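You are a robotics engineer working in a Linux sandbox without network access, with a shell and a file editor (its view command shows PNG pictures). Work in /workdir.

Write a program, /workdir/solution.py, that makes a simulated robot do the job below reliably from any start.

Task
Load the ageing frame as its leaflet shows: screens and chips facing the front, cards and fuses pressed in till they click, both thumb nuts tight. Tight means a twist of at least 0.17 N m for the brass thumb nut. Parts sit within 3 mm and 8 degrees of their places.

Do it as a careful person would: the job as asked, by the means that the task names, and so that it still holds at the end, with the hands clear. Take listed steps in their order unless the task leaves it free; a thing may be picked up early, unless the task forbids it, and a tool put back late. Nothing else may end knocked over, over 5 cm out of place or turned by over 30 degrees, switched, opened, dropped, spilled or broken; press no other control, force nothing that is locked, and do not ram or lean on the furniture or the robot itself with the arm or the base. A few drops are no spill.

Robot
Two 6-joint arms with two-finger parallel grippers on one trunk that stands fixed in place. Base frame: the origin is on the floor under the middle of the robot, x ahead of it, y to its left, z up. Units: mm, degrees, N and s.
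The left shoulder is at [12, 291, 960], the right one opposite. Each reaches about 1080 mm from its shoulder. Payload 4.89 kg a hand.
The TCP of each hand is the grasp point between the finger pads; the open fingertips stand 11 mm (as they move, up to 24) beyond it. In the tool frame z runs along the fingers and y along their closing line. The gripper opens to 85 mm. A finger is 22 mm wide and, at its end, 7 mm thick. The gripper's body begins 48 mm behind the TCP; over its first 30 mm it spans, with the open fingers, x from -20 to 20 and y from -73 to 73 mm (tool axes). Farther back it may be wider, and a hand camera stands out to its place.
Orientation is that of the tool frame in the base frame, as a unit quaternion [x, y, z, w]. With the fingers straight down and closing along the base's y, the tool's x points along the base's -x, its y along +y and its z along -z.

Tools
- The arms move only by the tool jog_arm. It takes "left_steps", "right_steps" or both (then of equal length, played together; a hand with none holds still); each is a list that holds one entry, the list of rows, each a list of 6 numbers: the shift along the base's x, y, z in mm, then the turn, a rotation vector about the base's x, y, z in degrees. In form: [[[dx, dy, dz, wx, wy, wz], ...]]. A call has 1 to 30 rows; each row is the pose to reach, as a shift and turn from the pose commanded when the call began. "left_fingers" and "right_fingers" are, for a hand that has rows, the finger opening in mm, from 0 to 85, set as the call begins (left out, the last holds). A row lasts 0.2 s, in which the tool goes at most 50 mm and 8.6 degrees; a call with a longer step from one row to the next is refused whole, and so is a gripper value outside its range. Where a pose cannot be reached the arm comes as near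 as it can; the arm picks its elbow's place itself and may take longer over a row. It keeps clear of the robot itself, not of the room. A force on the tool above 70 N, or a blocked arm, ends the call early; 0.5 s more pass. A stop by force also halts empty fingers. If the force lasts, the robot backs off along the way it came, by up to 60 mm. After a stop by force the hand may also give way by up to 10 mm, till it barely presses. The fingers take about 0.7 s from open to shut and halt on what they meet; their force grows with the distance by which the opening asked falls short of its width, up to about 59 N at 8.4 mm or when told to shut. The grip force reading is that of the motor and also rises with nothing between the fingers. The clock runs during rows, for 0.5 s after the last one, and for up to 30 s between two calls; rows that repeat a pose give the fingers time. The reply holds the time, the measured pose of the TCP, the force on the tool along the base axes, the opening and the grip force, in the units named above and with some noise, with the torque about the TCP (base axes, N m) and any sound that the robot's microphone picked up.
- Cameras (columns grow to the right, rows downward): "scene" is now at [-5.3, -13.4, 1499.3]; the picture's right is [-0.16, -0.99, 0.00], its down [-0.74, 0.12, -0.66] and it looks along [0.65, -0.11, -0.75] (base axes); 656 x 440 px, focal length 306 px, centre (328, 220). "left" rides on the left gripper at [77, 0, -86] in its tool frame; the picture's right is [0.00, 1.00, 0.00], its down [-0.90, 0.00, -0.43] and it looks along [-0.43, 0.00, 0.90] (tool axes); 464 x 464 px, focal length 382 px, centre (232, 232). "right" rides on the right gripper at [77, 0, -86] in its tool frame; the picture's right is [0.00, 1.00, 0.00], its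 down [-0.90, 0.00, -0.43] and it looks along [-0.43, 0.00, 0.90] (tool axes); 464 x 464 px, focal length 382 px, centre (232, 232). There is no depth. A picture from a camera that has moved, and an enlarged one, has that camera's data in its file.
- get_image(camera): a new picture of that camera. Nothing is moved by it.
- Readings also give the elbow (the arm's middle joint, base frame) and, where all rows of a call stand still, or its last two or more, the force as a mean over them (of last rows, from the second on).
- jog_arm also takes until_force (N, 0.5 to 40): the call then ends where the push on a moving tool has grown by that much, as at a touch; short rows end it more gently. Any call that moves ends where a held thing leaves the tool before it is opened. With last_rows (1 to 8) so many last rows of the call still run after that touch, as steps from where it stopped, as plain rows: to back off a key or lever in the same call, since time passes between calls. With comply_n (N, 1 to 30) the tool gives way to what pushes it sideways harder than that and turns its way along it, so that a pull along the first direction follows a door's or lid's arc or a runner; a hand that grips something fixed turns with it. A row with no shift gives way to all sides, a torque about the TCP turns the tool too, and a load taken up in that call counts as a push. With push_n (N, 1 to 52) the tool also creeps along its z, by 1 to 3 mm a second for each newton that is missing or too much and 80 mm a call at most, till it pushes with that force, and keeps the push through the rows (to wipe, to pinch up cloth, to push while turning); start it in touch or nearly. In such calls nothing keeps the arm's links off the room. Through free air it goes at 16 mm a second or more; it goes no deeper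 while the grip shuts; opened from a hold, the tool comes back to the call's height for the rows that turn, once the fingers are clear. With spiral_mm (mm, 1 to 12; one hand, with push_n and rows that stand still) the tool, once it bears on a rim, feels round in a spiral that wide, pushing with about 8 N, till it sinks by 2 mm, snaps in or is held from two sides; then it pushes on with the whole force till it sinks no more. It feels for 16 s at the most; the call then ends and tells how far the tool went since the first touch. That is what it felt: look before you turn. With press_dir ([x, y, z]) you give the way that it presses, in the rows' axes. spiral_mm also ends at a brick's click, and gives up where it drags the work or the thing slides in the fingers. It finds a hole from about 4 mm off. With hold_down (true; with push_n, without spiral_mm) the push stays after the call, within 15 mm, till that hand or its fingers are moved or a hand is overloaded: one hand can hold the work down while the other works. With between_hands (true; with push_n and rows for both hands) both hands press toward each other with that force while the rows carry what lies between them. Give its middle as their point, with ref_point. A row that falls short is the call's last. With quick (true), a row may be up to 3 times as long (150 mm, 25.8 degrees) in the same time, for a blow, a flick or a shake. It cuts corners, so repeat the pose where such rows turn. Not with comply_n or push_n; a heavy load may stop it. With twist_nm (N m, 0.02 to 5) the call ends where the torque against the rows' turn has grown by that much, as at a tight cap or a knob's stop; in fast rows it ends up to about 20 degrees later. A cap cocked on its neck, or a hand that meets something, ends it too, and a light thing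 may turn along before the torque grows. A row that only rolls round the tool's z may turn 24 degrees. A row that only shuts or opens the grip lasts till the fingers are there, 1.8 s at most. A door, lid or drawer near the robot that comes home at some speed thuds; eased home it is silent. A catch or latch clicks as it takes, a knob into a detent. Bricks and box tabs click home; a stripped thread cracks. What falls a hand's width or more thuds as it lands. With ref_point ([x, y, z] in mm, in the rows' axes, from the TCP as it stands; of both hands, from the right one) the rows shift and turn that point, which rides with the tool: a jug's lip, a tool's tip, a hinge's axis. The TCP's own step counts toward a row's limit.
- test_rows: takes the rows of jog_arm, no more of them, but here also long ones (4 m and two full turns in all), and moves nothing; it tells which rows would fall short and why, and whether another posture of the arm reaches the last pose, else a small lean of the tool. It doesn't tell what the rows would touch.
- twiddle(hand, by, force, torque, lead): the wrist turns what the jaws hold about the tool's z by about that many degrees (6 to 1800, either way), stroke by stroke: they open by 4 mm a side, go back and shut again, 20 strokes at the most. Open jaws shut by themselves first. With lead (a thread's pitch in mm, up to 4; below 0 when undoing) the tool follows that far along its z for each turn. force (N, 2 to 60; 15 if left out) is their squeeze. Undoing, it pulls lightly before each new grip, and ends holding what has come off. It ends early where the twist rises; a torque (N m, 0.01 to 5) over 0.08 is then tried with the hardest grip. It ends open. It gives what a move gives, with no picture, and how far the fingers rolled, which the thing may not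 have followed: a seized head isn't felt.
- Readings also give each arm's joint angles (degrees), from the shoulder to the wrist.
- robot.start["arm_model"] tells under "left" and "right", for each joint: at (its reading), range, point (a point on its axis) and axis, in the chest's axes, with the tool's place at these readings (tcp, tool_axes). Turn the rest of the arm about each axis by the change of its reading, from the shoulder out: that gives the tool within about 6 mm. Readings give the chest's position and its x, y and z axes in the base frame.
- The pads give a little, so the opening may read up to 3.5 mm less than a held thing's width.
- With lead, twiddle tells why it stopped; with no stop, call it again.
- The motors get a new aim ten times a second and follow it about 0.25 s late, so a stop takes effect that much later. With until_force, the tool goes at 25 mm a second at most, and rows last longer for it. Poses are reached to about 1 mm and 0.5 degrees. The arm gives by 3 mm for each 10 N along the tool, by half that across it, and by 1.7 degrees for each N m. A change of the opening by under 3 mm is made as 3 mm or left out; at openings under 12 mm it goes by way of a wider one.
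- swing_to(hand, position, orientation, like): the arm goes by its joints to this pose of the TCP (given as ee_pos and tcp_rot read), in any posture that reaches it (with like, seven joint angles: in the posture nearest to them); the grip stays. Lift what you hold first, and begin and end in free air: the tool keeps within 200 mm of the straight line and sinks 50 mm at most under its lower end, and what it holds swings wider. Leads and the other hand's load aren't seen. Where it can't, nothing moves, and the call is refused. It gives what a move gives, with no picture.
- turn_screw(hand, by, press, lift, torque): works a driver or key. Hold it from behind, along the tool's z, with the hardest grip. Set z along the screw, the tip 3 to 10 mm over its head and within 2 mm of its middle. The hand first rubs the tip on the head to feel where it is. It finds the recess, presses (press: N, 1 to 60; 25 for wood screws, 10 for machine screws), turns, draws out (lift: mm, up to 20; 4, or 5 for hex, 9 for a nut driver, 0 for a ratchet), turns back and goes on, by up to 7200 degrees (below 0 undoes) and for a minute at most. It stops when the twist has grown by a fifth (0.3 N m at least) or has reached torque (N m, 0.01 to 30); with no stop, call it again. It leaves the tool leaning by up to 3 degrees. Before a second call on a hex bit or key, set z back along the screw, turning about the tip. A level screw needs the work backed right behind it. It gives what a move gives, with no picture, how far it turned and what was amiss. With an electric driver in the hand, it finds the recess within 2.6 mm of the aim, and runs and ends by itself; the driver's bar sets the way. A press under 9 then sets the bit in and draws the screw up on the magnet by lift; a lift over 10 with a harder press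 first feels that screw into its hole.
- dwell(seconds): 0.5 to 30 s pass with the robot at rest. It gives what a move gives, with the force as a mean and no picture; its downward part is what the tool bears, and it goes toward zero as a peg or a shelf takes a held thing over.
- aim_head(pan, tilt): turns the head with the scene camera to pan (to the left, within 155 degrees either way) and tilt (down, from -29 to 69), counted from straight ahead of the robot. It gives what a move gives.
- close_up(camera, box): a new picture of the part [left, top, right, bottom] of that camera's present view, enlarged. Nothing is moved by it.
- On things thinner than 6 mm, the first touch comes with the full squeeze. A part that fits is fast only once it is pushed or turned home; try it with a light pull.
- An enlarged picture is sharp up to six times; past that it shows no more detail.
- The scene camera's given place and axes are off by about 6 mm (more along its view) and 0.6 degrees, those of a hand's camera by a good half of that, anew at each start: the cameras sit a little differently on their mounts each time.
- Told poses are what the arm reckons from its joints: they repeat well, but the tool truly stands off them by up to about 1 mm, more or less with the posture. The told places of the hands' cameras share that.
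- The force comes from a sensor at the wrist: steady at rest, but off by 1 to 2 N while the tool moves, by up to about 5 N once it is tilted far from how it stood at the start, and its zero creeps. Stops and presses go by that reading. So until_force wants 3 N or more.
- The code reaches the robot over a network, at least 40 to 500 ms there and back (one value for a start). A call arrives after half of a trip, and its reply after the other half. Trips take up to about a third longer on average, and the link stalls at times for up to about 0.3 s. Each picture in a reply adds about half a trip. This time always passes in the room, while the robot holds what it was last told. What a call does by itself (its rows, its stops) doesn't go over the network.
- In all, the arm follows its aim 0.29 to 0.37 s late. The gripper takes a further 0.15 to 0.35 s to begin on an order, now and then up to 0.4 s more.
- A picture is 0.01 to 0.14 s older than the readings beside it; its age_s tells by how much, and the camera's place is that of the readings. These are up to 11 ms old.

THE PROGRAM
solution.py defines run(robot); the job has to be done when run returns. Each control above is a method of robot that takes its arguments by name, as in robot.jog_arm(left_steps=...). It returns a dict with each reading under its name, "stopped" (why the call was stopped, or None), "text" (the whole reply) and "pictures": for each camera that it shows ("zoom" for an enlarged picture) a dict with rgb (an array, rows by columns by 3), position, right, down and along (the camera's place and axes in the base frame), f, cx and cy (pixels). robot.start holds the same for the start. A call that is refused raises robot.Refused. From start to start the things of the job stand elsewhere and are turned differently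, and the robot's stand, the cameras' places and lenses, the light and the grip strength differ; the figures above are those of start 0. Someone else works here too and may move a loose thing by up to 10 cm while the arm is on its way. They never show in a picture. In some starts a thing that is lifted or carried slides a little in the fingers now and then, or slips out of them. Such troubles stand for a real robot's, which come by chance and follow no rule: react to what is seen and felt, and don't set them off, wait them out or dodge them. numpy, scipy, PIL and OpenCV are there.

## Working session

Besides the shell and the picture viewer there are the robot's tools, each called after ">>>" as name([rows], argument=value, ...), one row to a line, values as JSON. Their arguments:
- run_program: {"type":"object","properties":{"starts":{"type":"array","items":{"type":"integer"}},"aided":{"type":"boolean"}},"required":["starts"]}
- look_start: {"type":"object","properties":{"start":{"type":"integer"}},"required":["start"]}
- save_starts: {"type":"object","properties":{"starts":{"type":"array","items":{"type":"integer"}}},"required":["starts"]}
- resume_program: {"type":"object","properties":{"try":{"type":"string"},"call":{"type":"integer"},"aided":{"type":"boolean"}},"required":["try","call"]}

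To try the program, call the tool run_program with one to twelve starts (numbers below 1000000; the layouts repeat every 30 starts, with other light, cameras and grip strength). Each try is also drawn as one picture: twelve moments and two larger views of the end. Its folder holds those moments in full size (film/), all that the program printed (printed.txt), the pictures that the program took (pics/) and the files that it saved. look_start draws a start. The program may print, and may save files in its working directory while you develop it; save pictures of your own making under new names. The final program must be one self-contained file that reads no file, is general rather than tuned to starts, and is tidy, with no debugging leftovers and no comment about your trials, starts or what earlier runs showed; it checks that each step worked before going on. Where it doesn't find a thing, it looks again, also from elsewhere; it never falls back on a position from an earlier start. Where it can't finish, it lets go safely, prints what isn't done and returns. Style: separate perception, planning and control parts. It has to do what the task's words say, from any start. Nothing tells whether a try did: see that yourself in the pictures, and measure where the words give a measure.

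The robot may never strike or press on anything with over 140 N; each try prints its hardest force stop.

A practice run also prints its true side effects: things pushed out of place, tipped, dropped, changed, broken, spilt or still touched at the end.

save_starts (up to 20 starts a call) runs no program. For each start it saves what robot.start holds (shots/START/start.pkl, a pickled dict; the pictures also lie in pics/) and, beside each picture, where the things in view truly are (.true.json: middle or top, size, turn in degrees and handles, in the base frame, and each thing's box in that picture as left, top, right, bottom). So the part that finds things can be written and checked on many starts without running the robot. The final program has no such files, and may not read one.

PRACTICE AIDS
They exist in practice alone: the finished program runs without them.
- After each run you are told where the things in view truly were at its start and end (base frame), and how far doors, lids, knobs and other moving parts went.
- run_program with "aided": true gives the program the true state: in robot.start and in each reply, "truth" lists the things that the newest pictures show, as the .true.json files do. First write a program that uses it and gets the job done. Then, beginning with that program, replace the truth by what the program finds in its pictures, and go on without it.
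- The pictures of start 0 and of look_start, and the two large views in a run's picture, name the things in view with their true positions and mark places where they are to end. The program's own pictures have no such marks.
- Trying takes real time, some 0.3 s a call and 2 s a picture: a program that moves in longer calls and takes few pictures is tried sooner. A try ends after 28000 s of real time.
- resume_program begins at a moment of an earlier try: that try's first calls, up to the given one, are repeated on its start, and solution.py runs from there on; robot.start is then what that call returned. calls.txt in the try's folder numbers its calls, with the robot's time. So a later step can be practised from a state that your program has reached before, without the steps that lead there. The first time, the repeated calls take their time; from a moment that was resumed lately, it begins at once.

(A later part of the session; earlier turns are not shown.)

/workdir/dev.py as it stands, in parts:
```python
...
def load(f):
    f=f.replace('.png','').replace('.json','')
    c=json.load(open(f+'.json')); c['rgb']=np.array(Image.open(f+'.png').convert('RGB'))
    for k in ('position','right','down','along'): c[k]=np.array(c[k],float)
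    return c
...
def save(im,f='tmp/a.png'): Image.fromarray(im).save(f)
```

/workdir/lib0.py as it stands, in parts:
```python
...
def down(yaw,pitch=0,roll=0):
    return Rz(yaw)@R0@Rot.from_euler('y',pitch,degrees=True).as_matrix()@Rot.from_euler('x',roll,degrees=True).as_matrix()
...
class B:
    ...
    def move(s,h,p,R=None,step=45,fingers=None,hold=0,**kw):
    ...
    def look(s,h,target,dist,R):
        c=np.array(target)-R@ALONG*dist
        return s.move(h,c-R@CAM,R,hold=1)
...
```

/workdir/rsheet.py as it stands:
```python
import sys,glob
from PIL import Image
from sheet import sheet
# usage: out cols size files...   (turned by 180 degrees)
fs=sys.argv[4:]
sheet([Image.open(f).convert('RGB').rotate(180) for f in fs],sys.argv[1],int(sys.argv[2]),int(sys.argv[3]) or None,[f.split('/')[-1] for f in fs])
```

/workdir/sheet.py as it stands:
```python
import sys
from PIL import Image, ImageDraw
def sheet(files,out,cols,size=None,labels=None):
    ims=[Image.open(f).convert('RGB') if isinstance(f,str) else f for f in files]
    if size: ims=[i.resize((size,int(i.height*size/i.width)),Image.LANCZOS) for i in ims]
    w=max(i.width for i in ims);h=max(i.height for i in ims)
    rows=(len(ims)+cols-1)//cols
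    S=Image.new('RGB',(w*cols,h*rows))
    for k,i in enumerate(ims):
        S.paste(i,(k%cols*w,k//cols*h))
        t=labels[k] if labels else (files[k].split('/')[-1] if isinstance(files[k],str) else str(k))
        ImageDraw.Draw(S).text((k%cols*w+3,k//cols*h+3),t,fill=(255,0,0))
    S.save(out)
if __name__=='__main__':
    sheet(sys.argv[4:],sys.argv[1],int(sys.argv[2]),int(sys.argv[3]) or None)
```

View /workdir/tmp/a.png

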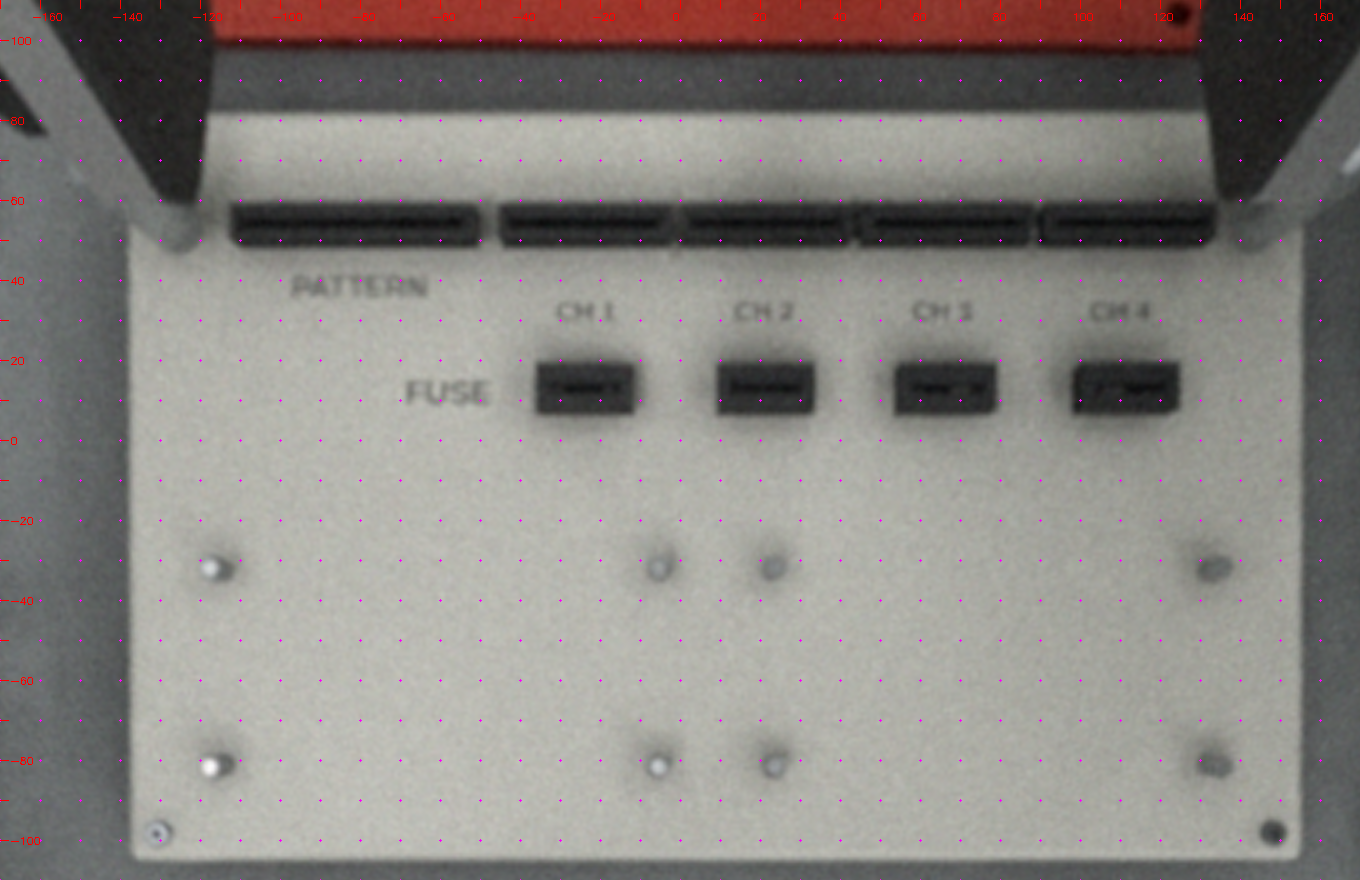

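View /workdir/tmp/b.png

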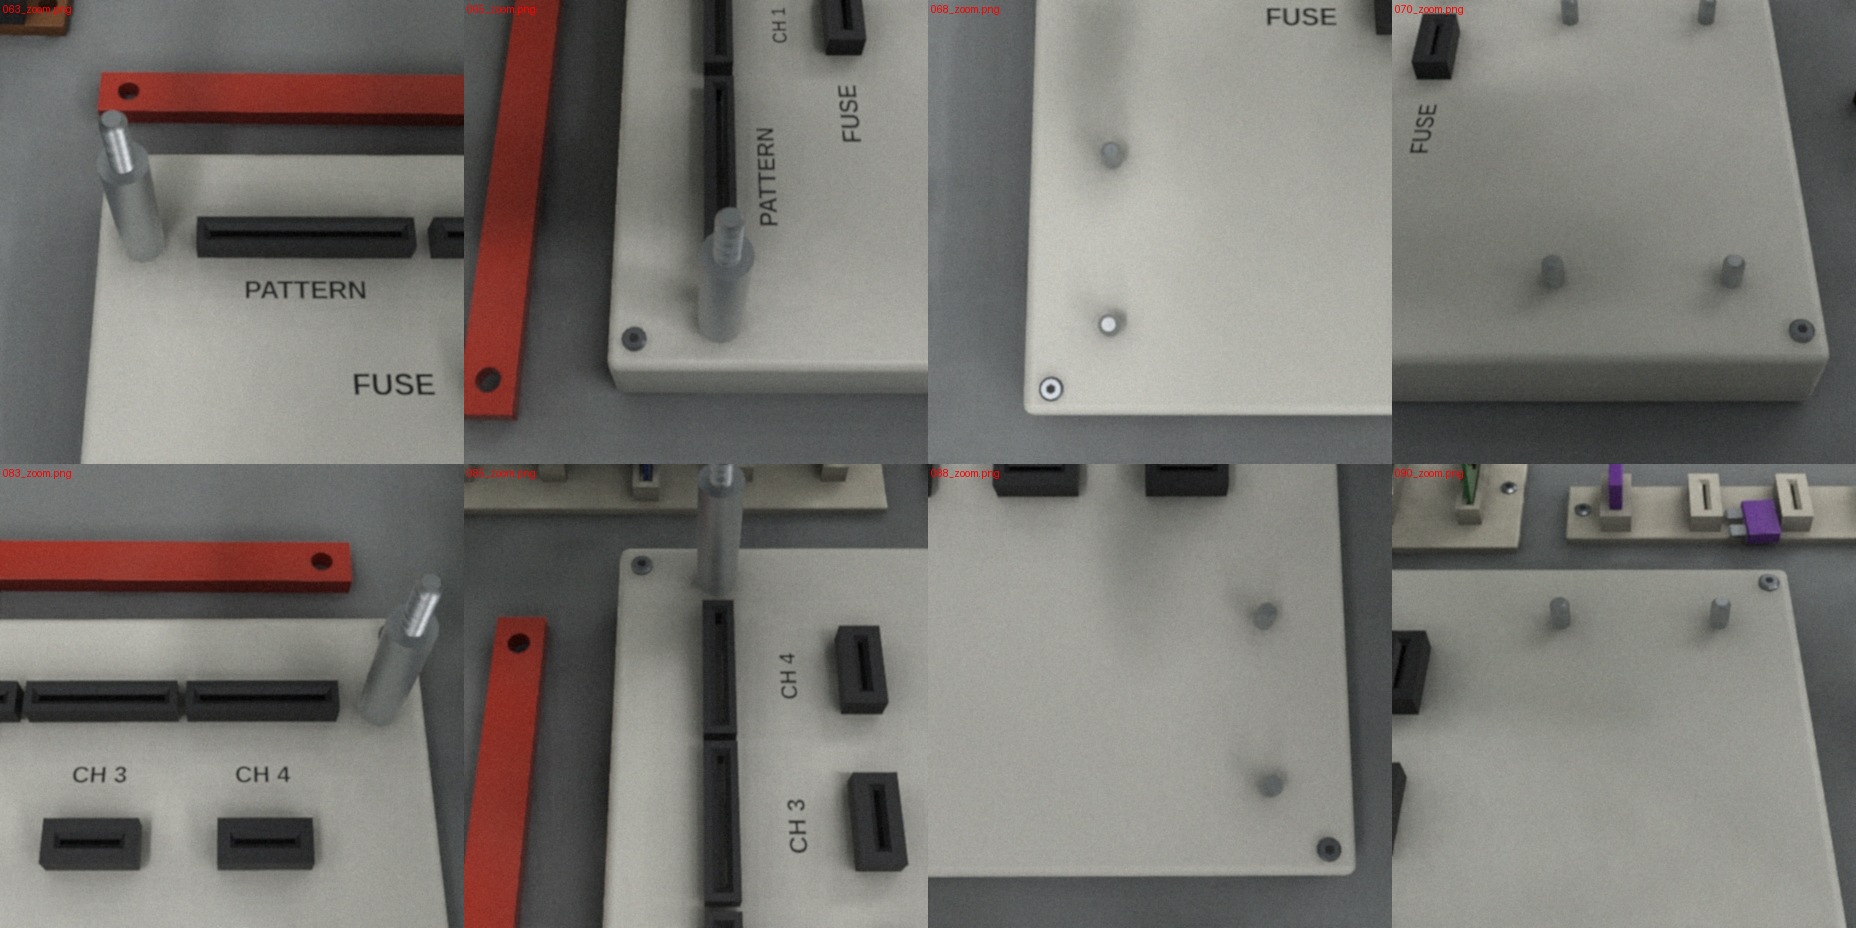

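```bash
cd /workdir; mkdir -p src; cat > src/10_geometry.py <<'EOF'
"""Loads the ageing frame as its leaflet shows: cards, fuses, clamp bar, thumb nuts, cradles, displays.

Parts of this file: geometry, the kit's dimensions, perception, planning, control, and the job's steps.
Units are mm, degrees and N. A pose is a 4 x 4 matrix.
"""
import itertools

import cv2
import numpy as np
from scipy import ndimage
from scipy.optimize import least_squares
from scipy.spatial.transform import Rotation

# ======================================================================================================
# Geometry
# ======================================================================================================

X, Y, Z = np.eye(3)


def turn(rotvec):
    """Pose that turns by a rotation vector."""
    result = np.eye(4)
    result[:3, :3] = Rotation.from_rotvec(np.radians(rotvec)).as_matrix()
    return result


def shift(x=0.0, y=0.0, z=0.0):
    result = np.eye(4)
    result[:3, 3] = x, y, z
    return result


def placed(position, yaw=0.0):
    """Upright pose at a position."""
    return shift(*position) @ turn(Z * yaw)


def nudge(six):
    """Pose from a shift and a rotation vector."""
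    return shift(*six[:3]) @ turn(six[3:6])


def inverse(pose):
    result = np.eye(4)
    result[:3, :3] = pose[:3, :3].T
    result[:3, 3] = -pose[:3, :3].T @ pose[:3, 3]
    return result


def carry(pose, points):
    return np.asarray(points, float) @ pose[:3, :3].T + pose[:3, 3]


def rotvec_of(pose):
    return np.degrees(Rotation.from_matrix(pose[:3, :3]).as_rotvec())


def step_between(start, end):
    """Shift and rotation vector, in the base's axes, that lead from one pose to another."""
    return np.r_[end[:3, 3] - start[:3, 3], rotvec_of(end @ inverse(start))]


def stepped(pose, step):
    """The pose after a shift and a turn about its own origin, both in the base's axes."""
    result = turn(step[3:6]) @ pose
    result[:3, 3] = pose[:3, 3] + step[:3]
    return result


def yaw_of(pose):
    return float(np.degrees(np.arctan2(pose[1, 0], pose[0, 0])))


def tilt_of(pose):
    return float(np.degrees(np.arccos(np.clip(pose[2, 2], -1, 1))))


def wrapped(angle, period=360.0):
    return (angle + period / 2) % period - period / 2


def length(vector):
    return float(np.linalg.norm(vector))


def box(xs, ys, zs):
    return np.array(list(itertools.product(xs, ys, zs)), float)


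def block(x, y, size_x, size_y, zs):
    return box((x - size_x / 2, x + size_x / 2), (y - size_y / 2, y + size_y / 2), zs)


def cylinder(x, y, radius, zs, corners=24):
    angles = np.arange(corners) * 2 * np.pi / corners
    return np.array([(x + radius * np.cos(a), y + radius * np.sin(a), z) for z in zs for a in angles])


def carried(pose, solids):
    return [carry(pose, solid) for solid in solids]
EOF
cat > src/30_outline.py <<'EOF'
# ======================================================================================================
# Perception
# ======================================================================================================

class View:
    """A picture with its camera: x to the picture's right, y down, z along the line of sight."""

    def __init__(self, picture, mount=None):
        self.rgb = np.asarray(picture["rgb"], np.float32)
        axes = np.column_stack([picture[name] for name in ("right", "down", "along")])
        self.told = np.eye(4)
        self.told[:3, :3] = Rotation.from_matrix(axes).as_matrix()
        self.told[:3, 3] = picture["position"]
        self.pose = self.told if mount is None else self.told @ mount
        self.f = float(picture["f"])
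        self.centre = np.array([picture["cx"], picture["cy"]], float)
        self.size = np.array(self.rgb.shape[1::-1])
        self.blind = []
        self.cues = {}

    @property
    def eye(self):
        return self.pose[:3, 3]

    def project(self, points, pose=None):
        """Pixel coordinates, with the middle of the first pixel at (0, 0)."""
        pose = self.pose if pose is None else pose
        local = (np.asarray(points, float) - pose[:3, 3]) @ pose[:3, :3]
        return self.centre - 0.5 + self.f * local[..., :2] / np.maximum(local[..., 2:], 1.0)

    def on_plane(self, pixels, height):
        """Where the rays of these pixels meet a level plane."""
        slopes = (np.asarray(pixels, float) + 0.5 - self.centre) / self.f
        rays = np.concatenate([slopes, np.ones(slopes.shape[:-1] + (1,))], -1) @ self.pose[:3, :3].T
        return self.eye + rays * (height - self.eye[2]) / np.minimum(rays[..., 2:], -1e-3)

    def scale_at(self, point):
        """Pixels per mm at a point."""
        return self.f / max(float((point - self.eye) @ self.pose[:3, 2]), 1.0)

    def shows(self, pixels, margin=2.0):
        return np.all((pixels > margin) & (pixels < self.size - 1 - margin), -1)

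    def cue(self, name):
        """Picture that is high on things of one kind."""
        if name not in self.cues:
            self.cues[name] = CUES[name](cv2.GaussianBlur(self.rgb, (0, 0), 0.8)).astype(np.float32)
        return self.cues[name]

    def hull(self, solid):
        """Corners of a convex solid's outline, as indices and as pixels."""
        pixels = self.project(solid)
        order = cv2.convexHull(pixels.astype(np.float32), returnPoints=False).ravel()
        return order, pixels[order]

    def silhouette(self, solids):
        mask = np.zeros(self.rgb.shape[:2], np.uint8)
        for solid in solids:
            corners = np.clip(self.hull(solid)[1], -4000, 4000)
            cv2.fillConvexPoly(mask, np.round(corners * 16).astype(np.int32), 1, shift=4)
        return mask > 0


def sample(image, pixels):
    return ndimage.map_coordinates(image, [pixels[..., 1], pixels[..., 0]], order=1, mode="nearest")


def outward_normals(corners):
    sides = np.roll(corners, -1, 0) - corners
    normals = np.column_stack([sides[:, 1], -sides[:, 0]])
    return normals / np.maximum(np.linalg.norm(normals, axis=1, keepdims=True), 1e-9)


def within(corners, pixels, margin):
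    normals = outward_normals(corners)
    return np.all(pixels @ normals.T - np.sum(corners * normals, 1) < margin, 1)


def outline_samples(view, solids, hiding, spacing=4.0):
    """Points on the joint outline of convex solids: two corner indices, the share between them, the normal."""
    hulls = [view.hull(solid) for solid in solids]
    covers = [view.hull(solid)[1] for solid in list(hiding) + view.blind]
    starts = np.cumsum([0] + [len(solid) for solid in solids])
    found = []
    for k, (order, corners) in enumerate(hulls):
        following, normals = np.roll(np.arange(len(order)), -1), outward_normals(corners)
        spans = np.linalg.norm(corners[following] - corners, axis=1)
        counts = np.clip(np.round(spans / spacing), 1, 60).astype(int) * (spans > 1.0)
        side = np.repeat(np.arange(len(order)), counts)
        if not len(side):
            continue
        share = np.concatenate([(np.arange(n) + 0.5) / max(n, 1) for n in counts])
        pixels = corners[side] + share[:, None] * (corners[following[side]] - corners[side])
        keep = view.shows(pixels, 4.0)
        for j, (_, other) in enumerate(hulls):
            if j != k:
                keep &= ~within(other, pixels + 1.5 * normals[side], 0.5)
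        for cover in covers:
            keep &= ~within(cover, pixels, 3.0)
        found.append(np.column_stack([starts[k] + order[side], starts[k] + order[following[side]],
                                      share, normals[side]])[keep])
    found = np.concatenate(found) if found else np.zeros((0, 5))
    return found[:, 0].astype(int), found[:, 1].astype(int), found[:, 2:3], found[:, 3:5]


def find_edges(view, cue, pixels, normals, reach):
    """Looks along each normal for the place where the cue falls. Gives its offset and whether it is clear."""
    offsets = np.arange(-reach - 2.0, reach + 2.01, 0.5)
    lines = pixels[:, None] + offsets[None, :, None] * normals[:, None]
    across = normals[:, None, ::-1] * (1, -1)
    profile = sum(sample(view.cue(cue), lines + k * across) for k in (-1.2, 0.0, 1.2)) / 3
    fall = profile[:, :-4] - profile[:, 4:]
    offsets = offsets[2:-2]
    best = np.argmax(fall[:, 1:-1] * np.exp(-0.5 * (offsets[1:-1] / (reach + 1.0)) ** 2), 1) + 1
    rows = np.arange(len(best))
    before, peak, after = fall[rows, best - 1], fall[rows, best], fall[rows, best + 1]
    fraction = np.clip(0.5 * (before - after) / np.minimum(before - 2 * peak + after, -1e-6), -1, 1)
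    return offsets[best] + 0.5 * fraction, peak > EDGE_STEP


class Fit:
    """Result of an outline fit: its values, the share of the outline that was found, and the misfit in mm."""

    def __init__(self, values, support, misfit, count):
        self.values, self.support, self.misfit, self.count = values, support, misfit, count


def fit_outline(views, shape, start, spread, cue, reaches, hiding=(), camera=None):
    """Moves a model till its outline lies on the edges in the pictures.

    shape(values) gives the model's convex solids, camera(values, view) the pose of a camera that depends
    on the values too. spread is the doubt about each starting value, reaches are the search ranges in mm.
    """
    start, spread = np.asarray(start, float), np.asarray(spread, float)
    values, fit = start.copy(), Fit(start, 0.0, np.inf, 0)
    for reach in reaches:
        solids = shape(values)
        corners = np.concatenate(solids)
        marks, sought = [], 0
        for view in views:
            if camera:
                view.pose = camera(values, view)
            first, second, share, normals = outline_samples(view, solids, hiding)
            if not len(first):
                continue
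            points = corners[first] + share * (corners[second] - corners[first])
            pixels, scale = view.project(points), view.scale_at(points.mean(0))
            offsets, clear = find_edges(view, cue, pixels, normals, max(reach * scale, 2.0))
            targets = np.sum(pixels * normals, 1) + offsets
            marks.append((view, first[clear], second[clear], share[clear], normals[clear], targets[clear], scale))
            sought += len(first)
        if sum(len(mark[1]) for mark in marks) < 12:
            return Fit(values, 0.0, np.inf, 0)

        def misses(trial):
            moved = np.concatenate(shape(trial))
            return np.concatenate([
                (np.sum(view.project(moved[a] + t * (moved[b] - moved[a]), camera(trial, view) if camera else None)
                        * n, 1) - target) / scale for view, a, b, t, n, target, scale in marks])

        tolerance = max(0.25 * reach, 0.2)
        for _ in range(4):
            miss = misses(values)
            slopes = np.column_stack([(misses(values + 0.01 * unit) - miss) / 0.01 for unit in np.eye(len(values))])
            weights = 1 / (1 + (miss / tolerance) ** 2) / (4 * tolerance) ** 2
            values = values - np.linalg.solve(slopes.T @ (slopes * weights[:, None]) + np.diag(spread ** -2.0),
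                                              slopes.T @ (weights * miss) + (values - start) / spread ** 2)
        miss = np.abs(misses(values))
        fit = Fit(values, float(np.sum(miss < 0.7)) / sought, float(np.median(miss)), len(miss))
    if camera:
        for view in views:
            view.pose = camera(values, view)
    return fit
EOF
cat >> dev.py <<'EOF'
def draw(view,solids,col=(255,255,0),im=None,k=2,hiding=(),G=None):
    if im is None: im=cv2.resize(np.clip(view.rgb*min(3,150/np.percentile(view.rgb,70)),0,255).astype(np.uint8),None,fx=k,fy=k,interpolation=cv2.INTER_CUBIC)
    for s in solids:
        c=(np.clip(view.hull(s)[1],-3000,3000)+.5)*k-.5
        cv2.polylines(im,[np.round(c*16).astype(np.int32)],True,col,1,cv2.LINE_AA,4)
    return im
def tile(ims,cols,f='tmp/a.png',rot=True):
    ims=[np.ascontiguousarray(i[::-1,::-1]) if rot else i for i in ims]
    h=max(i.shape[0] for i in ims); w=max(i.shape[1] for i in ims)
    S=np.zeros((h*((len(ims)+cols-1)//cols),w*cols,3),np.uint8)
    for k,i in enumerate(ims): S[k//cols*h:k//cols*h+i.shape[0],k%cols*w:k%cols*w+i.shape[1]]=i
    save(S,f)
EOF
cat > m1.py <<'EOF'
from dev import *
Uv,Vv=U,V
exec(open('src/10_geometry.py').read()); exec(open('src/30_outline.py').read())
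np.set_printoptions(precision=2,suppress=True,linewidth=160)
EDGE_STEP=0.12
def dark(rgb):
    g=rgb.mean(2); return 1-g/np.percentile(g,75)
CUES={'dark':dark}
fs=sorted(glob.glob('runs/008_start0/pics/0[5-9]*.png'))
views=[View(load(f)) for f in fs]
def shape(v):
    F=placed(v[:3],v[3]); g=v[10:]
    s=[block(g[0],65,g[1],g[2],(0,g[3]))]+[block(g[4]+g[5]*i,65,g[6],g[2],(0,g[3])) for i in range(4)]+[block(g[4]+g[5]*i,g[7],g[8],g[9],(0,g[10])) for i in range(4)]
    return carried(F,s)
cam=lambda v,view: view.told@nudge(v[4:10])
v0=np.r_[686.4,-186,768,-45,np.zeros(6),-89,62,10,7,-32,44.5,43,24,24,12,8]
sp=np.r_[10,10,3,2,4,4,4,.5,.5,.5,.01,3,3,3,3,3,3,3,3,3,3]
fit=fit_outline(views,shape,v0,sp,'dark',(5,4,3,2,1,1),camera=cam)
print(fit.values,fit.support,fit.misfit,fit.count)
v=fit.values
if __name__=='__main__':
  for f,view in zip(fs,views):
    r=fit_outline([view],lambda d:carried(shift(d[0],d[1],0),shape(v)),[0,0],[2,2],'dark',(2,1,1))
    print(f[-12:],r.values,round(r.support,2),round(r.misfit,3),r.count)
EOF
time python3 m1.py
```

```text
[ 683.27 -187.19  767.57  -44.95    2.16    0.28    3.27    0.23    0.07    0.01  -89.     59.58    8.97    7.75  -33.04   43.98   41.39   24.89   24.04
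   11.53    7.69] 0.8636363636363636 0.10335425574688212 2788
53_right.png [-0.02 -0.06] 0.96 0.153 233
55_right.png [0.01 0.35] 0.98 0.13 229
58_right.png [-0.12 -0.04] 1.0 0.291 205
60_right.png [0.26 0.22] 0.98 0.264 234
063_zoom.png [ 0.05 -0.  ] 1.0 0.078 151
065_zoom.png [-0.21 -0.03] 0.5 0.041 88
068_zoom.png [0. 0.] 0.0 inf 0
070_zoom.png [-0.54 -0.13] 1.0 0.02 51
073_zoom.png [-0.06 -0.09] 0.93 0.061 408
075_zoom.png [ 0.12 -0.03] 0.68 0.044 292
078_zoom.png [0.06 0.14] 1.0 0.083 88
080_zoom.png [-0.11 -0.08] 1.0 0.05 134
083_zoom.png [-0.15  0.18] 0.94 0.05 321
085_zoom.png [ 0.1  -0.13] 0.69 0.035 223
088_zoom.png [-0.05  0.08] 0.94 0.062 65
090_zoom.png [-0.12 -0.09] 1.0 0.047 53
real	0m3.249s
user	0m4.082s
sys	0m0.273s
```

```bash
cd /workdir; cat > m2.py <<'EOF'
from dev import *
exec(open('src/10_geometry.py').read()); exec(open('src/30_outline.py').read())
np.set_printoptions(precision=2,suppress=True,linewidth=160)
EDGE_STEP=0.05
def dark(rgb):
    g=rgb.mean(2); return 1-g/np.percentile(g,75)
def ch(w):
    return lambda rgb:(rgb@np.array(w,np.float32))/(rgb.sum(2)+25)*3
CUES={'dark':dark,'light':lambda r:-dark(r),'red':ch([1,-1,0]),'brown':ch([1,0,-1]),'green':ch([-1,1,0]),'blue':ch([-1,0,1]),'purple':ch([.5,-1,.5]),'yellow':ch([.5,.5,-1])}
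M=nudge([2.16,0.28,3.27,0.23,0.07,0.01]); F=placed([683.27,-187.19,767.57],-44.95)
v8={f.split('/')[-1][:3]:View(load(f),M) for f in sorted(glob.glob('runs/008_start0/pics/0[5-9]*.png'))}
v6={f.split('/')[-1][:3]:View(load(f),M) for f in sorted(glob.glob('runs/006_start0/pics/0[2-9]*.png'))}
def show(n,r): print(n,r.values,round(r.support,2),round(r.misfit,3),r.count)
EOF
cat > m3.py <<'EOF'
from m2 import *
zs=[v for k,v in v8.items() if k>'060']
for u in (-124,-14,14,124):
    for w in (-20,-70):
        sh=lambda g:carried(F,[cylinder(g[0],g[1],g[2],(0,g[3]))])
        show('peg',fit_outline(zs+[v6['032']],sh,[u,w,2.5,8],[3,3,1,3],'dark',(2,1.5,1,1)))
sh=lambda g:carried(F,[box((g[0],g[1]),(g[2],g[3]),(-1,-2))])
show('plate',fit_outline([v8[k] for k in ('053','068','088','078')],sh,[-148,148,-95,95],[3,3,3,3],'light',(3,2,1,1)))
sh=lambda g:carried(placed([g[0],g[1],740],g[2]),[block(0,0,g[3],g[4],(0,g[5]))])
r=fit_outline(zs,sh,[767,-87,-46,286,16,8],[3,3,3,3,3,3],'red',(3,2,1,1));show('bar',r)
for c in ([607,-329],[662,-353]):
    sh=lambda g:[cylinder(g[0],g[1],g[2],(740,740+g[3]))]
    show('nut',fit_outline(list(v6.values()),sh,[*c,12,14],[3,3,3,3],'yellow',(3,2,1,1)))
Fi=inverse(F)
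for n,p in dict(card=[896,-275,766],fuse=[800,-353,755],disp=[495,-48,774]).items(): print(n,carry(Fi,p))
ims=[]
for v in (v8['063'],v8['065'],v8['083'],v6['035']):
    s=[]
    for u in (-135,135): s+=[cylinder(u,65,6,(0,44)),cylinder(u,65,3,(44,64))]
    s+=[cylinder(u,w,2.5,(0,8)) for u in (-124,-14,14,124) for w in (-20,-70)]
    B=placed([r.values[0],r.values[1],740],r.values[2])
    im=draw(v,carried(F,s)+carried(B,[cylinder(u,0,3.5,(8,8.01)) for u in (-135,135)]))
    ims.append(im)
tile([ims[0][300:,460:],ims[1][:628,200:668],ims[2][300:,:468],ims[3][100:728,:468]],4)
EOF
python3 m3.py
```

```text
peg [-123.25  -19.45    2.98    7.84] 0.82 0.109 51
peg [-123.35  -67.46    2.91    8.2 ] 0.88 0.077 51
peg [-15.26 -19.28   2.94   8.08] 0.86 0.094 69
peg [-15.27 -67.22   2.93   8.32] 0.87 0.1 69
peg [ 12.74 -19.23   2.9    8.14] 0.73 0.061 44
peg [ 12.86 -67.23   2.73   8.67] 0.69 0.129 62
peg [120.76 -19.31   2.92   7.97] 0.88 0.053 53
peg [121.08 -67.33   2.64   7.96] 0.7 0.199 70
plate [-146.85  144.35  -91.09   94.41] 0.93 0.07 355
bar [767.18 -86.5  -45.45 285.95  15.07   7.07] 0.88 0.184 355
nut [ 607.14 -327.97   11.36   15.12] 0.7 0.347 88
nut [ 662.04 -352.57   11.04   14.78] 0.61 0.455 88
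card [212.59  88.15  -1.57]
fuse [199.76 -34.88 -12.57]
disp [-231.58  -34.5     6.43]
```

View /workdir/tmp/a.png

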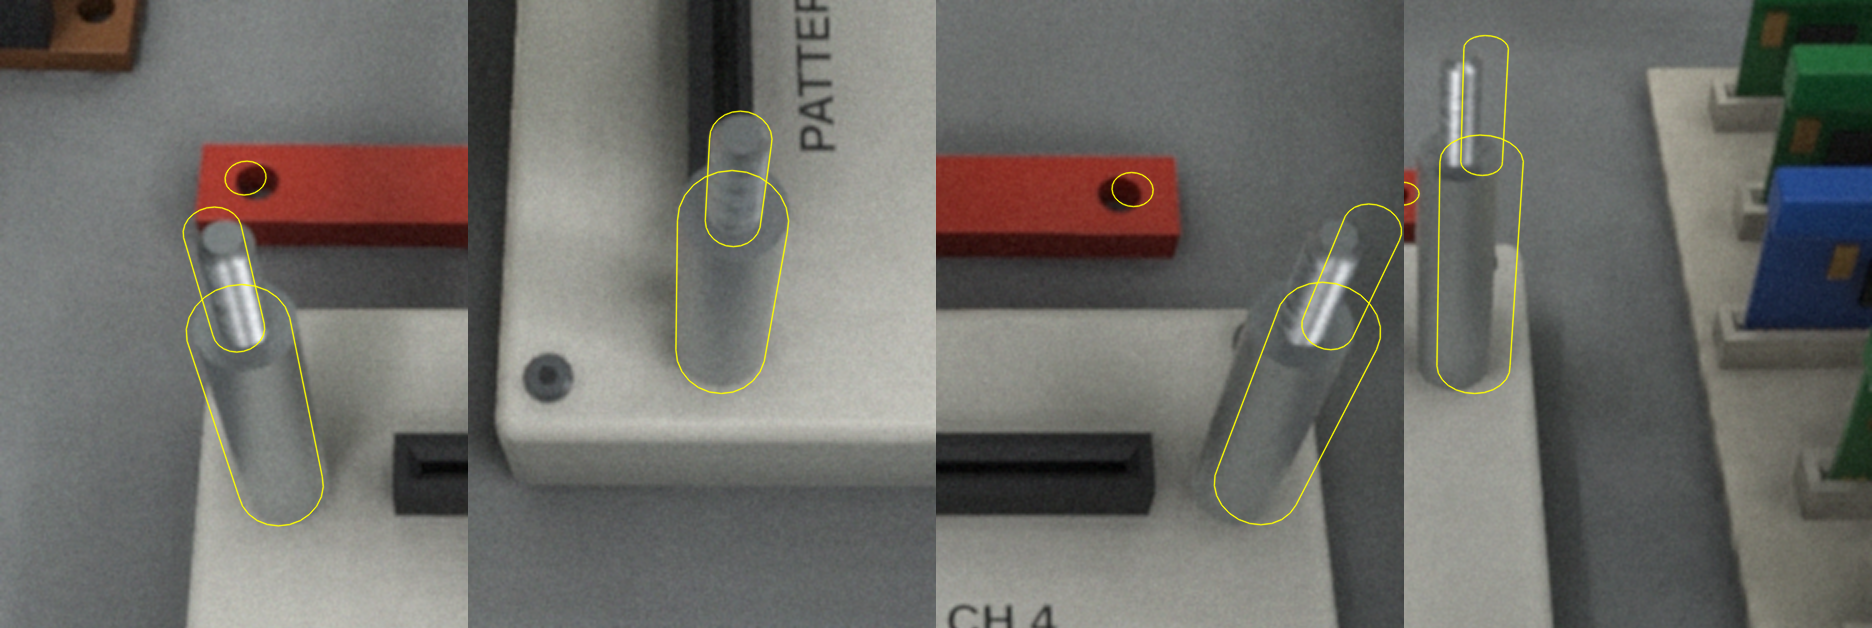

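```bash
cd /workdir; python3 - <<'EOF'
s=open('src/30_outline.py').read()
a=s.index('def find_edges'); b=s.index('class Fit')
s=s[:a]+'''def steepest_fall(profiles, offsets, weights):
    """Offset and size of the steepest fall in each profile; the offsets lie half a pixel apart."""
    fall = profiles[:, :-4] - profiles[:, 4:]
    best = np.argmax(fall[:, 1:-1] * weights[3:-3], 1) + 1
    rows = np.arange(len(best))
    before, peak, after = fall[rows, best - 1], fall[rows, best], fall[rows, best + 1]
    fraction = np.clip(0.5 * (before - after) / np.minimum(before - 2 * peak + after, -1e-6), -1, 1)
    return offsets[2:-2][best] + 0.5 * fraction, peak


def find_edges(view, cue, pixels, normals, reach):
    """Looks along each normal for the place where the cue falls. Gives its offset and whether it is clear."""
    across = normals[:, None, ::-1] * (1, -1)

    def profiles(image, middles, offsets):
        lines = middles[:, None] + offsets[None, :, None] * normals[:, None]
        return sum(sample(image, lines + k * across) for k in (-1.2, 0.0, 1.2)) / 3

    offsets = np.arange(-reach - 2.0, reach + 2.01, 0.5)
    rough, fall = steepest_fall(profiles(view.cue(cue), pixels, offsets), offsets,
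                                np.exp(-0.5 * (offsets / (reach + 1.0)) ** 2))
    offsets = np.arange(-3.5, 3.51, 0.5)
    colours = np.stack([profiles(view.smooth[..., c], pixels + rough[:, None] * normals, offsets)
                        for c in range(3)], -1)
    contrast = colours[:, :4].mean(1) - colours[:, -4:].mean(1)
    fine, _ = steepest_fall(np.einsum("nkc,nc->nk", colours, contrast), offsets, np.ones(len(offsets)))
    return rough + fine, fall > EDGE_STEP


'''+s[b:]
s=s.replace('''        self.rgb = np.asarray(picture["rgb"], np.float32)
''','''        self.rgb = np.asarray(picture["rgb"], np.float32)
        self.smooth = cv2.GaussianBlur(self.rgb, (0, 0), 0.8)
''').replace("CUES[name](cv2.GaussianBlur(self.rgb, (0, 0), 0.8))","CUES[name](self.smooth)")
open('src/30_outline.py','w').write(s)
s=open('m2.py').read()
s=s.replace("-44.95)","-44.95)@shift(-1.25,1.7,0)").replace('EDGE_STEP=0.05','EDGE_STEP=0.08')
s+='''vl={f.split('/')[-1][:3]:View(load(f)) for f in sorted(glob.glob('runs/006_start0/pics/0[01]*_zoom.png'))}
'''
open('m2.py','w').write(s)
EOF
python3 m1.py | head -2
cat > m3.py <<'EOF'
from m2 import *
zs=[v for k,v in v8.items() if k>'060']
sh=lambda g:carried(placed([g[0],g[1],740],g[2]),[block(0,0,g[3],g[4],(0,g[5]))])
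r=fit_outline(zs,sh,[767,-87,-46,286,16,8],[3,3,3,3,3,3],'red',(3,2,1,1));show('bar',r)
for c in ([607,-329],[662,-353]):
    sh=lambda g:[cylinder(g[0],g[1],g[2],(740,740+g[3]))]
    show('nut',fit_outline([v6[k] for k in ('020','032')],sh,[*c,12,14],[3,3,3,3],'yellow',(3,2,1,1)))
def card(g,w): return [block(0,0,w,g[0],(44-g[1],44)),block(0,0,g[2],g[3],(12,44-g[1]))]
cv=[v6['022'],v6['025'],v8['085'],v6['035']]
print(list(v6))
S={}
sh=lambda g:carried(placed([g[0],g[1],744],-45)@turn(X*g[2]),card(g[3:],g[7]))
r=fit_outline(cv,sh,[896,-275,0,8,10,50,2,52],[3]*8,'blue',(3,2,1,1));show('blue',r);S['b']=sh(r.values)
r=fit_outline(cv,sh,[848,-323,0,8,10,32,2,34],[3]*8,'green',(3,2,1,1));show('green',r);S['g']=sh(r.values)
fv=[v6['027'],v6['030'],v8['090']]
sh=lambda g:carried(placed([g[0],g[1],740],g[2]),[block(0,0,g[3],g[4],(0,g[5]))])
for st in ([693,-394,154],[779,-467,-172]):
    r=fit_outline(fv,sh,[*st,19,12.5,5],[5,5,9,2,2,2],'purple',(5,3,2,1,1));show('fuse',r);S[st[0]]=sh(r.values)
sh=lambda g:carried(placed([g[0],g[1],0],g[2]),[block(0,0,g[3],g[4],(g[5],g[6]))])
r=fit_outline(fv,sh,[800,-353,-45,19,5,752,764],[3,3,3,2,2,2,2],'purple',(3,2,1,1));show('fuse up',r);S['f']=sh(r.values)
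EDGE_STEP=.03
R=F@shift(201,-87.6,-27.6)
ims=[]
st=[]
for u in (-133,133): st+=[cylinder(u,63.3,6,(0,43)),cylinder(u,63.3,3,(43,62))]
rack=carried(R,[block(0,0,28,140,(0,4))]+[block(0,17*k,26,13,(4,11)) for k in (-3,-1,1,3)])
crack=carried(F@shift(213.8,86.4,-27.6),[block(0,0,62,172,(0,4))]+[block(0,34*k,42 if k else 60,9,(4,12)) for k in (-2,-1,0,1,2)])
for v in (v6['022'],v6['025'],v6['027'],v6['030'],v6['035'],v8['063']):
    ims.append(draw(v,carried(F,st)+sum(S.values(),[])+rack+crack,k=1.4))
tile(ims,3)
EOF
python3 m3.py
```

```text
[ 683.26 -187.19  767.61  -44.95    2.17    0.28    3.24    0.23    0.07    0.02  -89.     59.59    8.98    7.73  -33.05   43.98   41.38   24.9    24.04
   11.53    7.68] 0.8664158043273753 0.10410812383096671 2786
bar [766.63 -86.91 -45.45 285.75  15.82   7.54] 0.79 0.106 361
nut [ 607.16 -327.99   11.46   15.06] 0.68 0.314 88
nut [ 661.69 -352.55   11.37   14.75] 0.6 0.445 88
['020', '022', '025', '027', '030', '032', '035']
blue [ 895.13 -274.95    1.34    7.65    9.97   51.48    2.35   51.16] 0.84 0.134 246
green [ 847.14 -323.04    1.48    6.98    9.93   32.97    5.96   33.48] 0.82 0.055 152
fuse [ 694.33 -390.43  154.36   17.91   10.81    6.47] 0.93 0.079 108
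fuse [ 778.18 -463.39 -171.52   18.42   12.24    4.37] 1.0 0.084 76
fuse up [ 799.   -352.53  -44.26   18.7     4.91  752.68  764.19] 0.99 0.098 112
```

View /workdir/tmp/a.png

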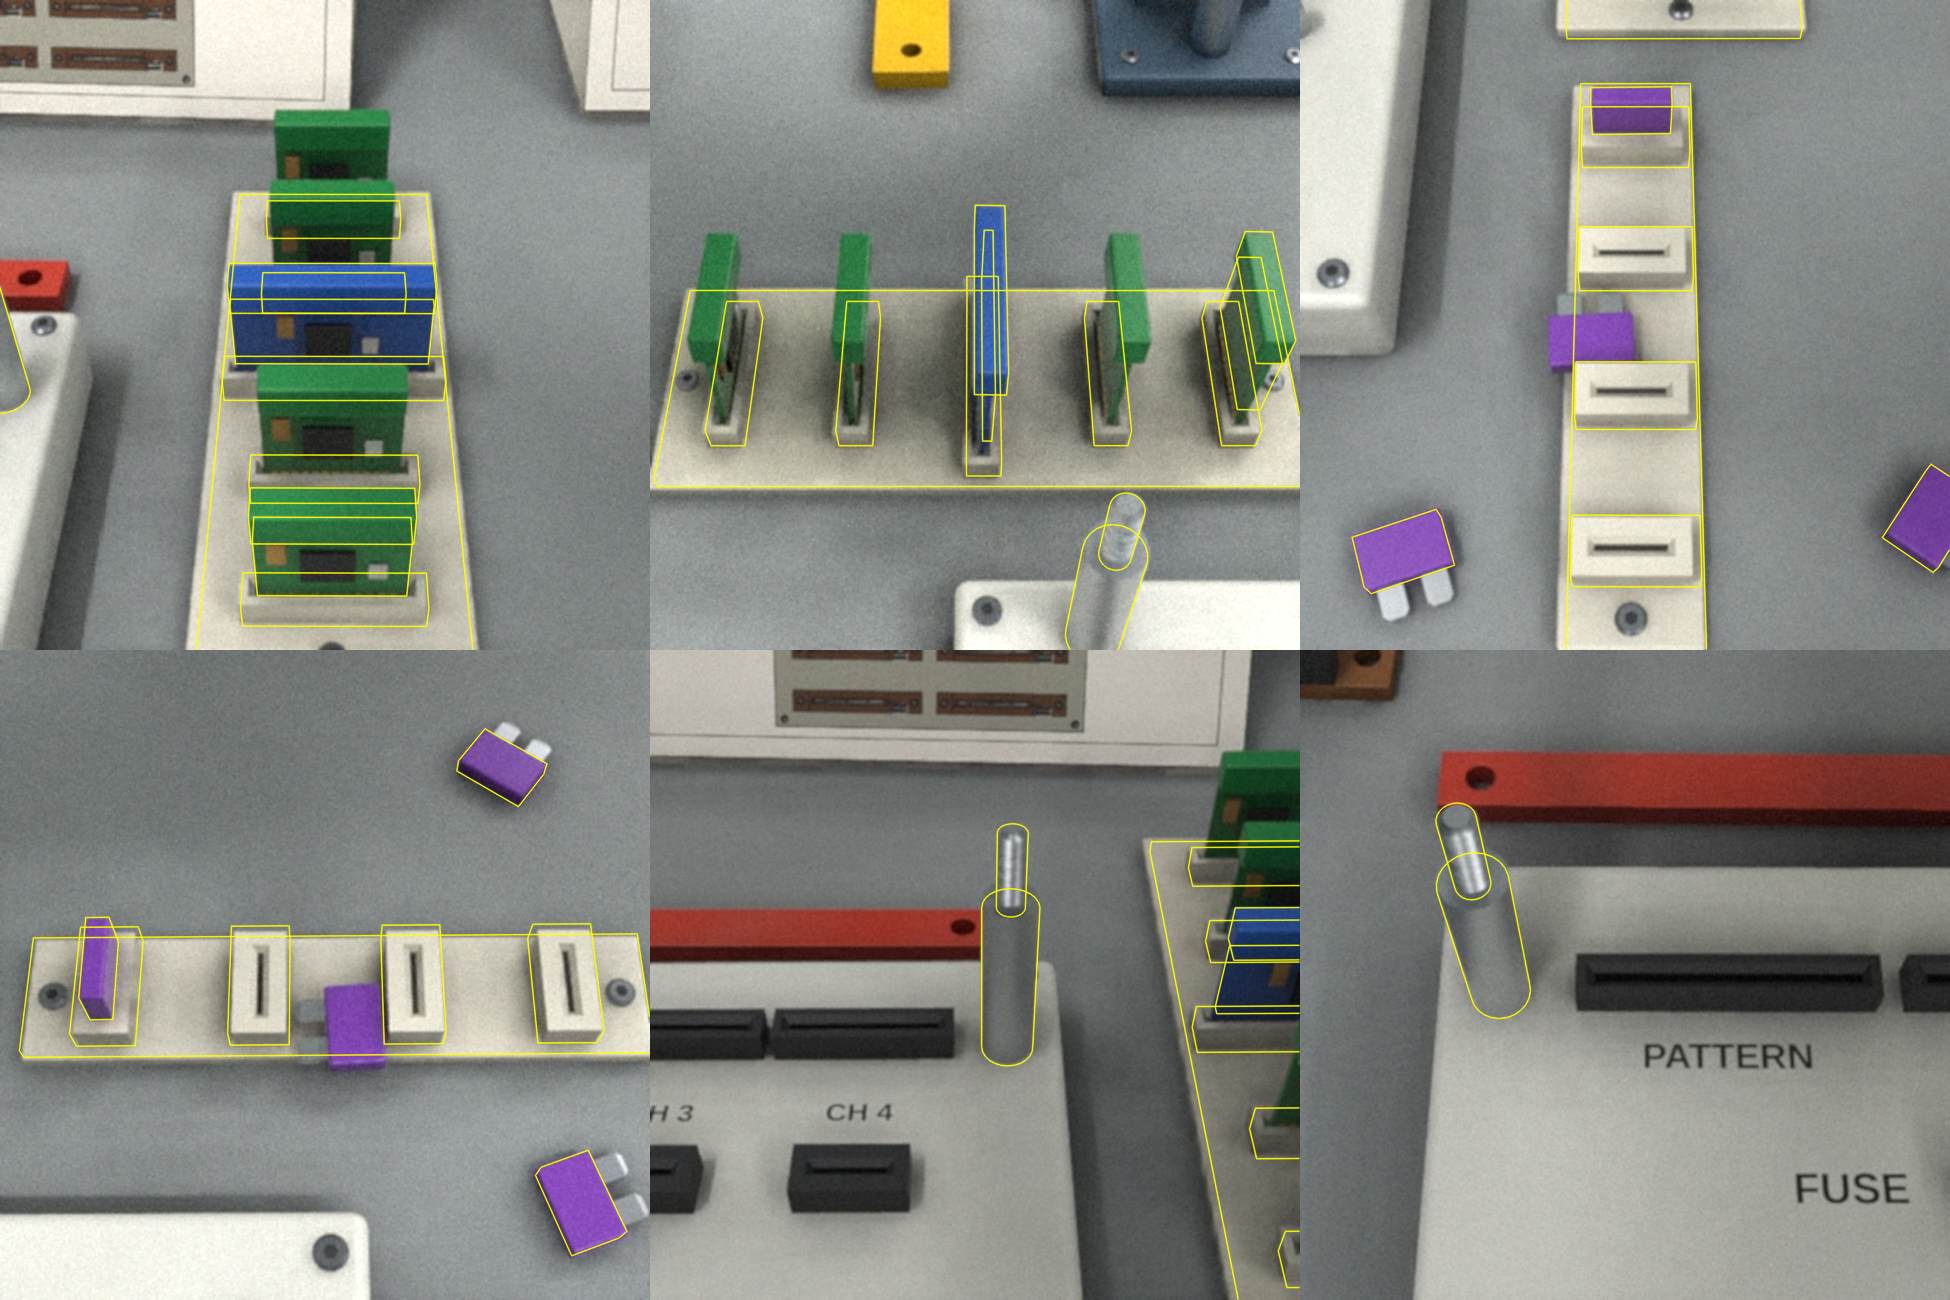

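```bash
cd /workdir
cat lib0.py > solution.py; cat >> solution.py <<'EOF'
def run(robot):
    import os
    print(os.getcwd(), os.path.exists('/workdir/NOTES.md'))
    b=B(robot); seen={}
    def L(h,t,d,R,z=1):
        r=b.look(h,t,d,R)
        if 'out of reach' in r['text']: print(h,t,'short')
        k=232/z
        r=robot.close_up(camera=h,box=[232-k,232-k,232+k,232+k])
        for t in r['truth']: seen[t['name']]=(t['size'],t['centre'],t['yaw'],{k:v for k,v in t.items() if k not in('size','centre','yaw','name','box','tilt')})
    b.move('left',[450,450,1150])
    b.move('right',[550,-250,1050],down(45))
    for y,p in ((70,-20),(-20,-15),(70,20),(-110,-10),(160,-20)): L('right',[517,-243,760],230,down(y,p),1.8)
    b.move('right',[550,-250,1000],down(45))
    L('right',[423,-120,780],230,down(45,-30),2.4)
    L('right',[423,-120,780],230,down(10,-15),2.4)
    L('right',[495,-48,780],230,down(135,-15),2.4)
    L('right',[495,-48,780],230,down(170,-15),2.4)
    b.move('right',[550,-250,1000],down(45))
    L('right',[607,-329,750],200,down(45,-20),5)
    L('right',[607,-329,750],200,down(45,25),5)
    L('right',[919,30,873],500,down(45,-30),1.2)
    for k,v in seen.items(): print(k,v)
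EOF
```

```text
(no output)
```

>>> run_program(starts=[0], aided=true)

```text
start 0: the program ran to its end; ended at 48 s after 28 calls; force stops 0; side effects: none; picture: runs/009_start0/film.png
truly, at the start (base frame, mm): brown module cradle middle [517.0, -243.0, 766.0], turned 160.0 degrees; burn-in display middle [423.0, -120.0, 774.0], turned -45.0 degrees; brown module cradle middle [563.0, 57.0, 766.0], turned -47.0 degrees; burn-in display middle [447.0, -96.0, 774.0], turned -45.0 degrees; brown module cradle middle [671.0, 185.0, 766.0], turned 90.0 degrees; burn-in display middle [471.0, -72.0, 774.0], turned -45.0 degrees; brown module cradle middle [643.0, 98.0, 766.0], turned -47.0 degrees; burn-in display middle [495.0, -48.0, 774.0], turned -45.0 degrees; red clamp bar middle [767.0, -87.0, 744.0], turned -46.0 degrees; purple blade fuse middle [693.0, -394.0, 743.0], turned 154.0 degrees; green driver card middle [848.0, -323.0, 766.0], turned -45.0 degrees; purple blade fuse middle [779.0, -467.0, 743.0], turned -172.0 degrees; green driver card middle [872.0, -299.0, 766.0], turned -45.0 degrees; purple blade fuse middle [757.0, -383.0, 747.0], turned -42.0 degrees; green driver card middle [920.0, -251.0, 766.0], turned -45.0 degrees; purple blade fuse middle [800.0, -353.0, 755.0], turned -45.0 degrees
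truly, at the end (base frame, mm): brown module cradle middle [517.0, -243.0, 766.0], turned 160.0 degrees; burn-in display middle [423.0, -120.0, 774.0], turned -45.0 degrees; brown module cradle middle [563.0, 57.0, 766.0], turned -47.0 degrees; burn-in display middle [447.0, -96.0, 774.0], turned -45.0 degrees; brown module cradle middle [671.0, 185.0, 766.0], turned 90.0 degrees; burn-in display middle [471.0, -72.0, 774.0], turned -45.0 degrees; brown module cradle middle [643.0, 98.0, 766.0], turned -47.0 degrees; burn-in display middle [495.0, -48.0, 774.0], turned -45.0 degrees; red clamp bar middle [767.0, -87.0, 744.0], turned -46.0 degrees; green driver card middle [848.0, -323.0, 766.0], turned -45.0 degrees; green driver card middle [872.0, -299.0, 766.0], turned -45.0 degrees; green driver card middle [920.0, -251.0, 766.0], turned -45.0 degrees; green driver card middle [944.0, -227.0, 766.0], turned -45.0 degrees; blue pattern card middle [896.0, -275.0, 766.0], turned -45.0 degrees; brass thumb nut middle [607.0, -329.0, 747.0], turned -52.0 degrees; brass thumb nut middle [662.0, -353.0, 747.0], turned -70.0 degrees
/workdir/runs/009_start0 True
right [517, -243, 760] short
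brown module cradle ([122.0, 20.0, 52.0], [643.0, 98.0, 766.0], -47.0, {'foot_top_z': [740.0, 792.0]})
burn-in display ([84.0, 60.0, 2.0], [495.0, -48.0, 774.0], -45.0, {'foot_top_z': [744.0, 804.0]})
red clamp bar ([286.0, 16.0, 8.0], [767.0, -87.0, 744.0], -46.0, {'foot_top_z': [740.0, 748.0]})
purple blade fuse ([19.0, 5.0, 19.0], [800.0, -353.0, 755.0], -45.0, {'foot_top_z': [745.0, 764.0]})
green driver card ([34.0, 8.0, 44.0], [920.0, -251.0, 766.0], -45.0, {'foot_top_z': [744.0, 788.0]})
```

```bash
cd /workdir; python3 rsheet.py tmp/a.png 4 0 runs/009_start0/pics/0*zoom.png
```

```text
(no output)
```

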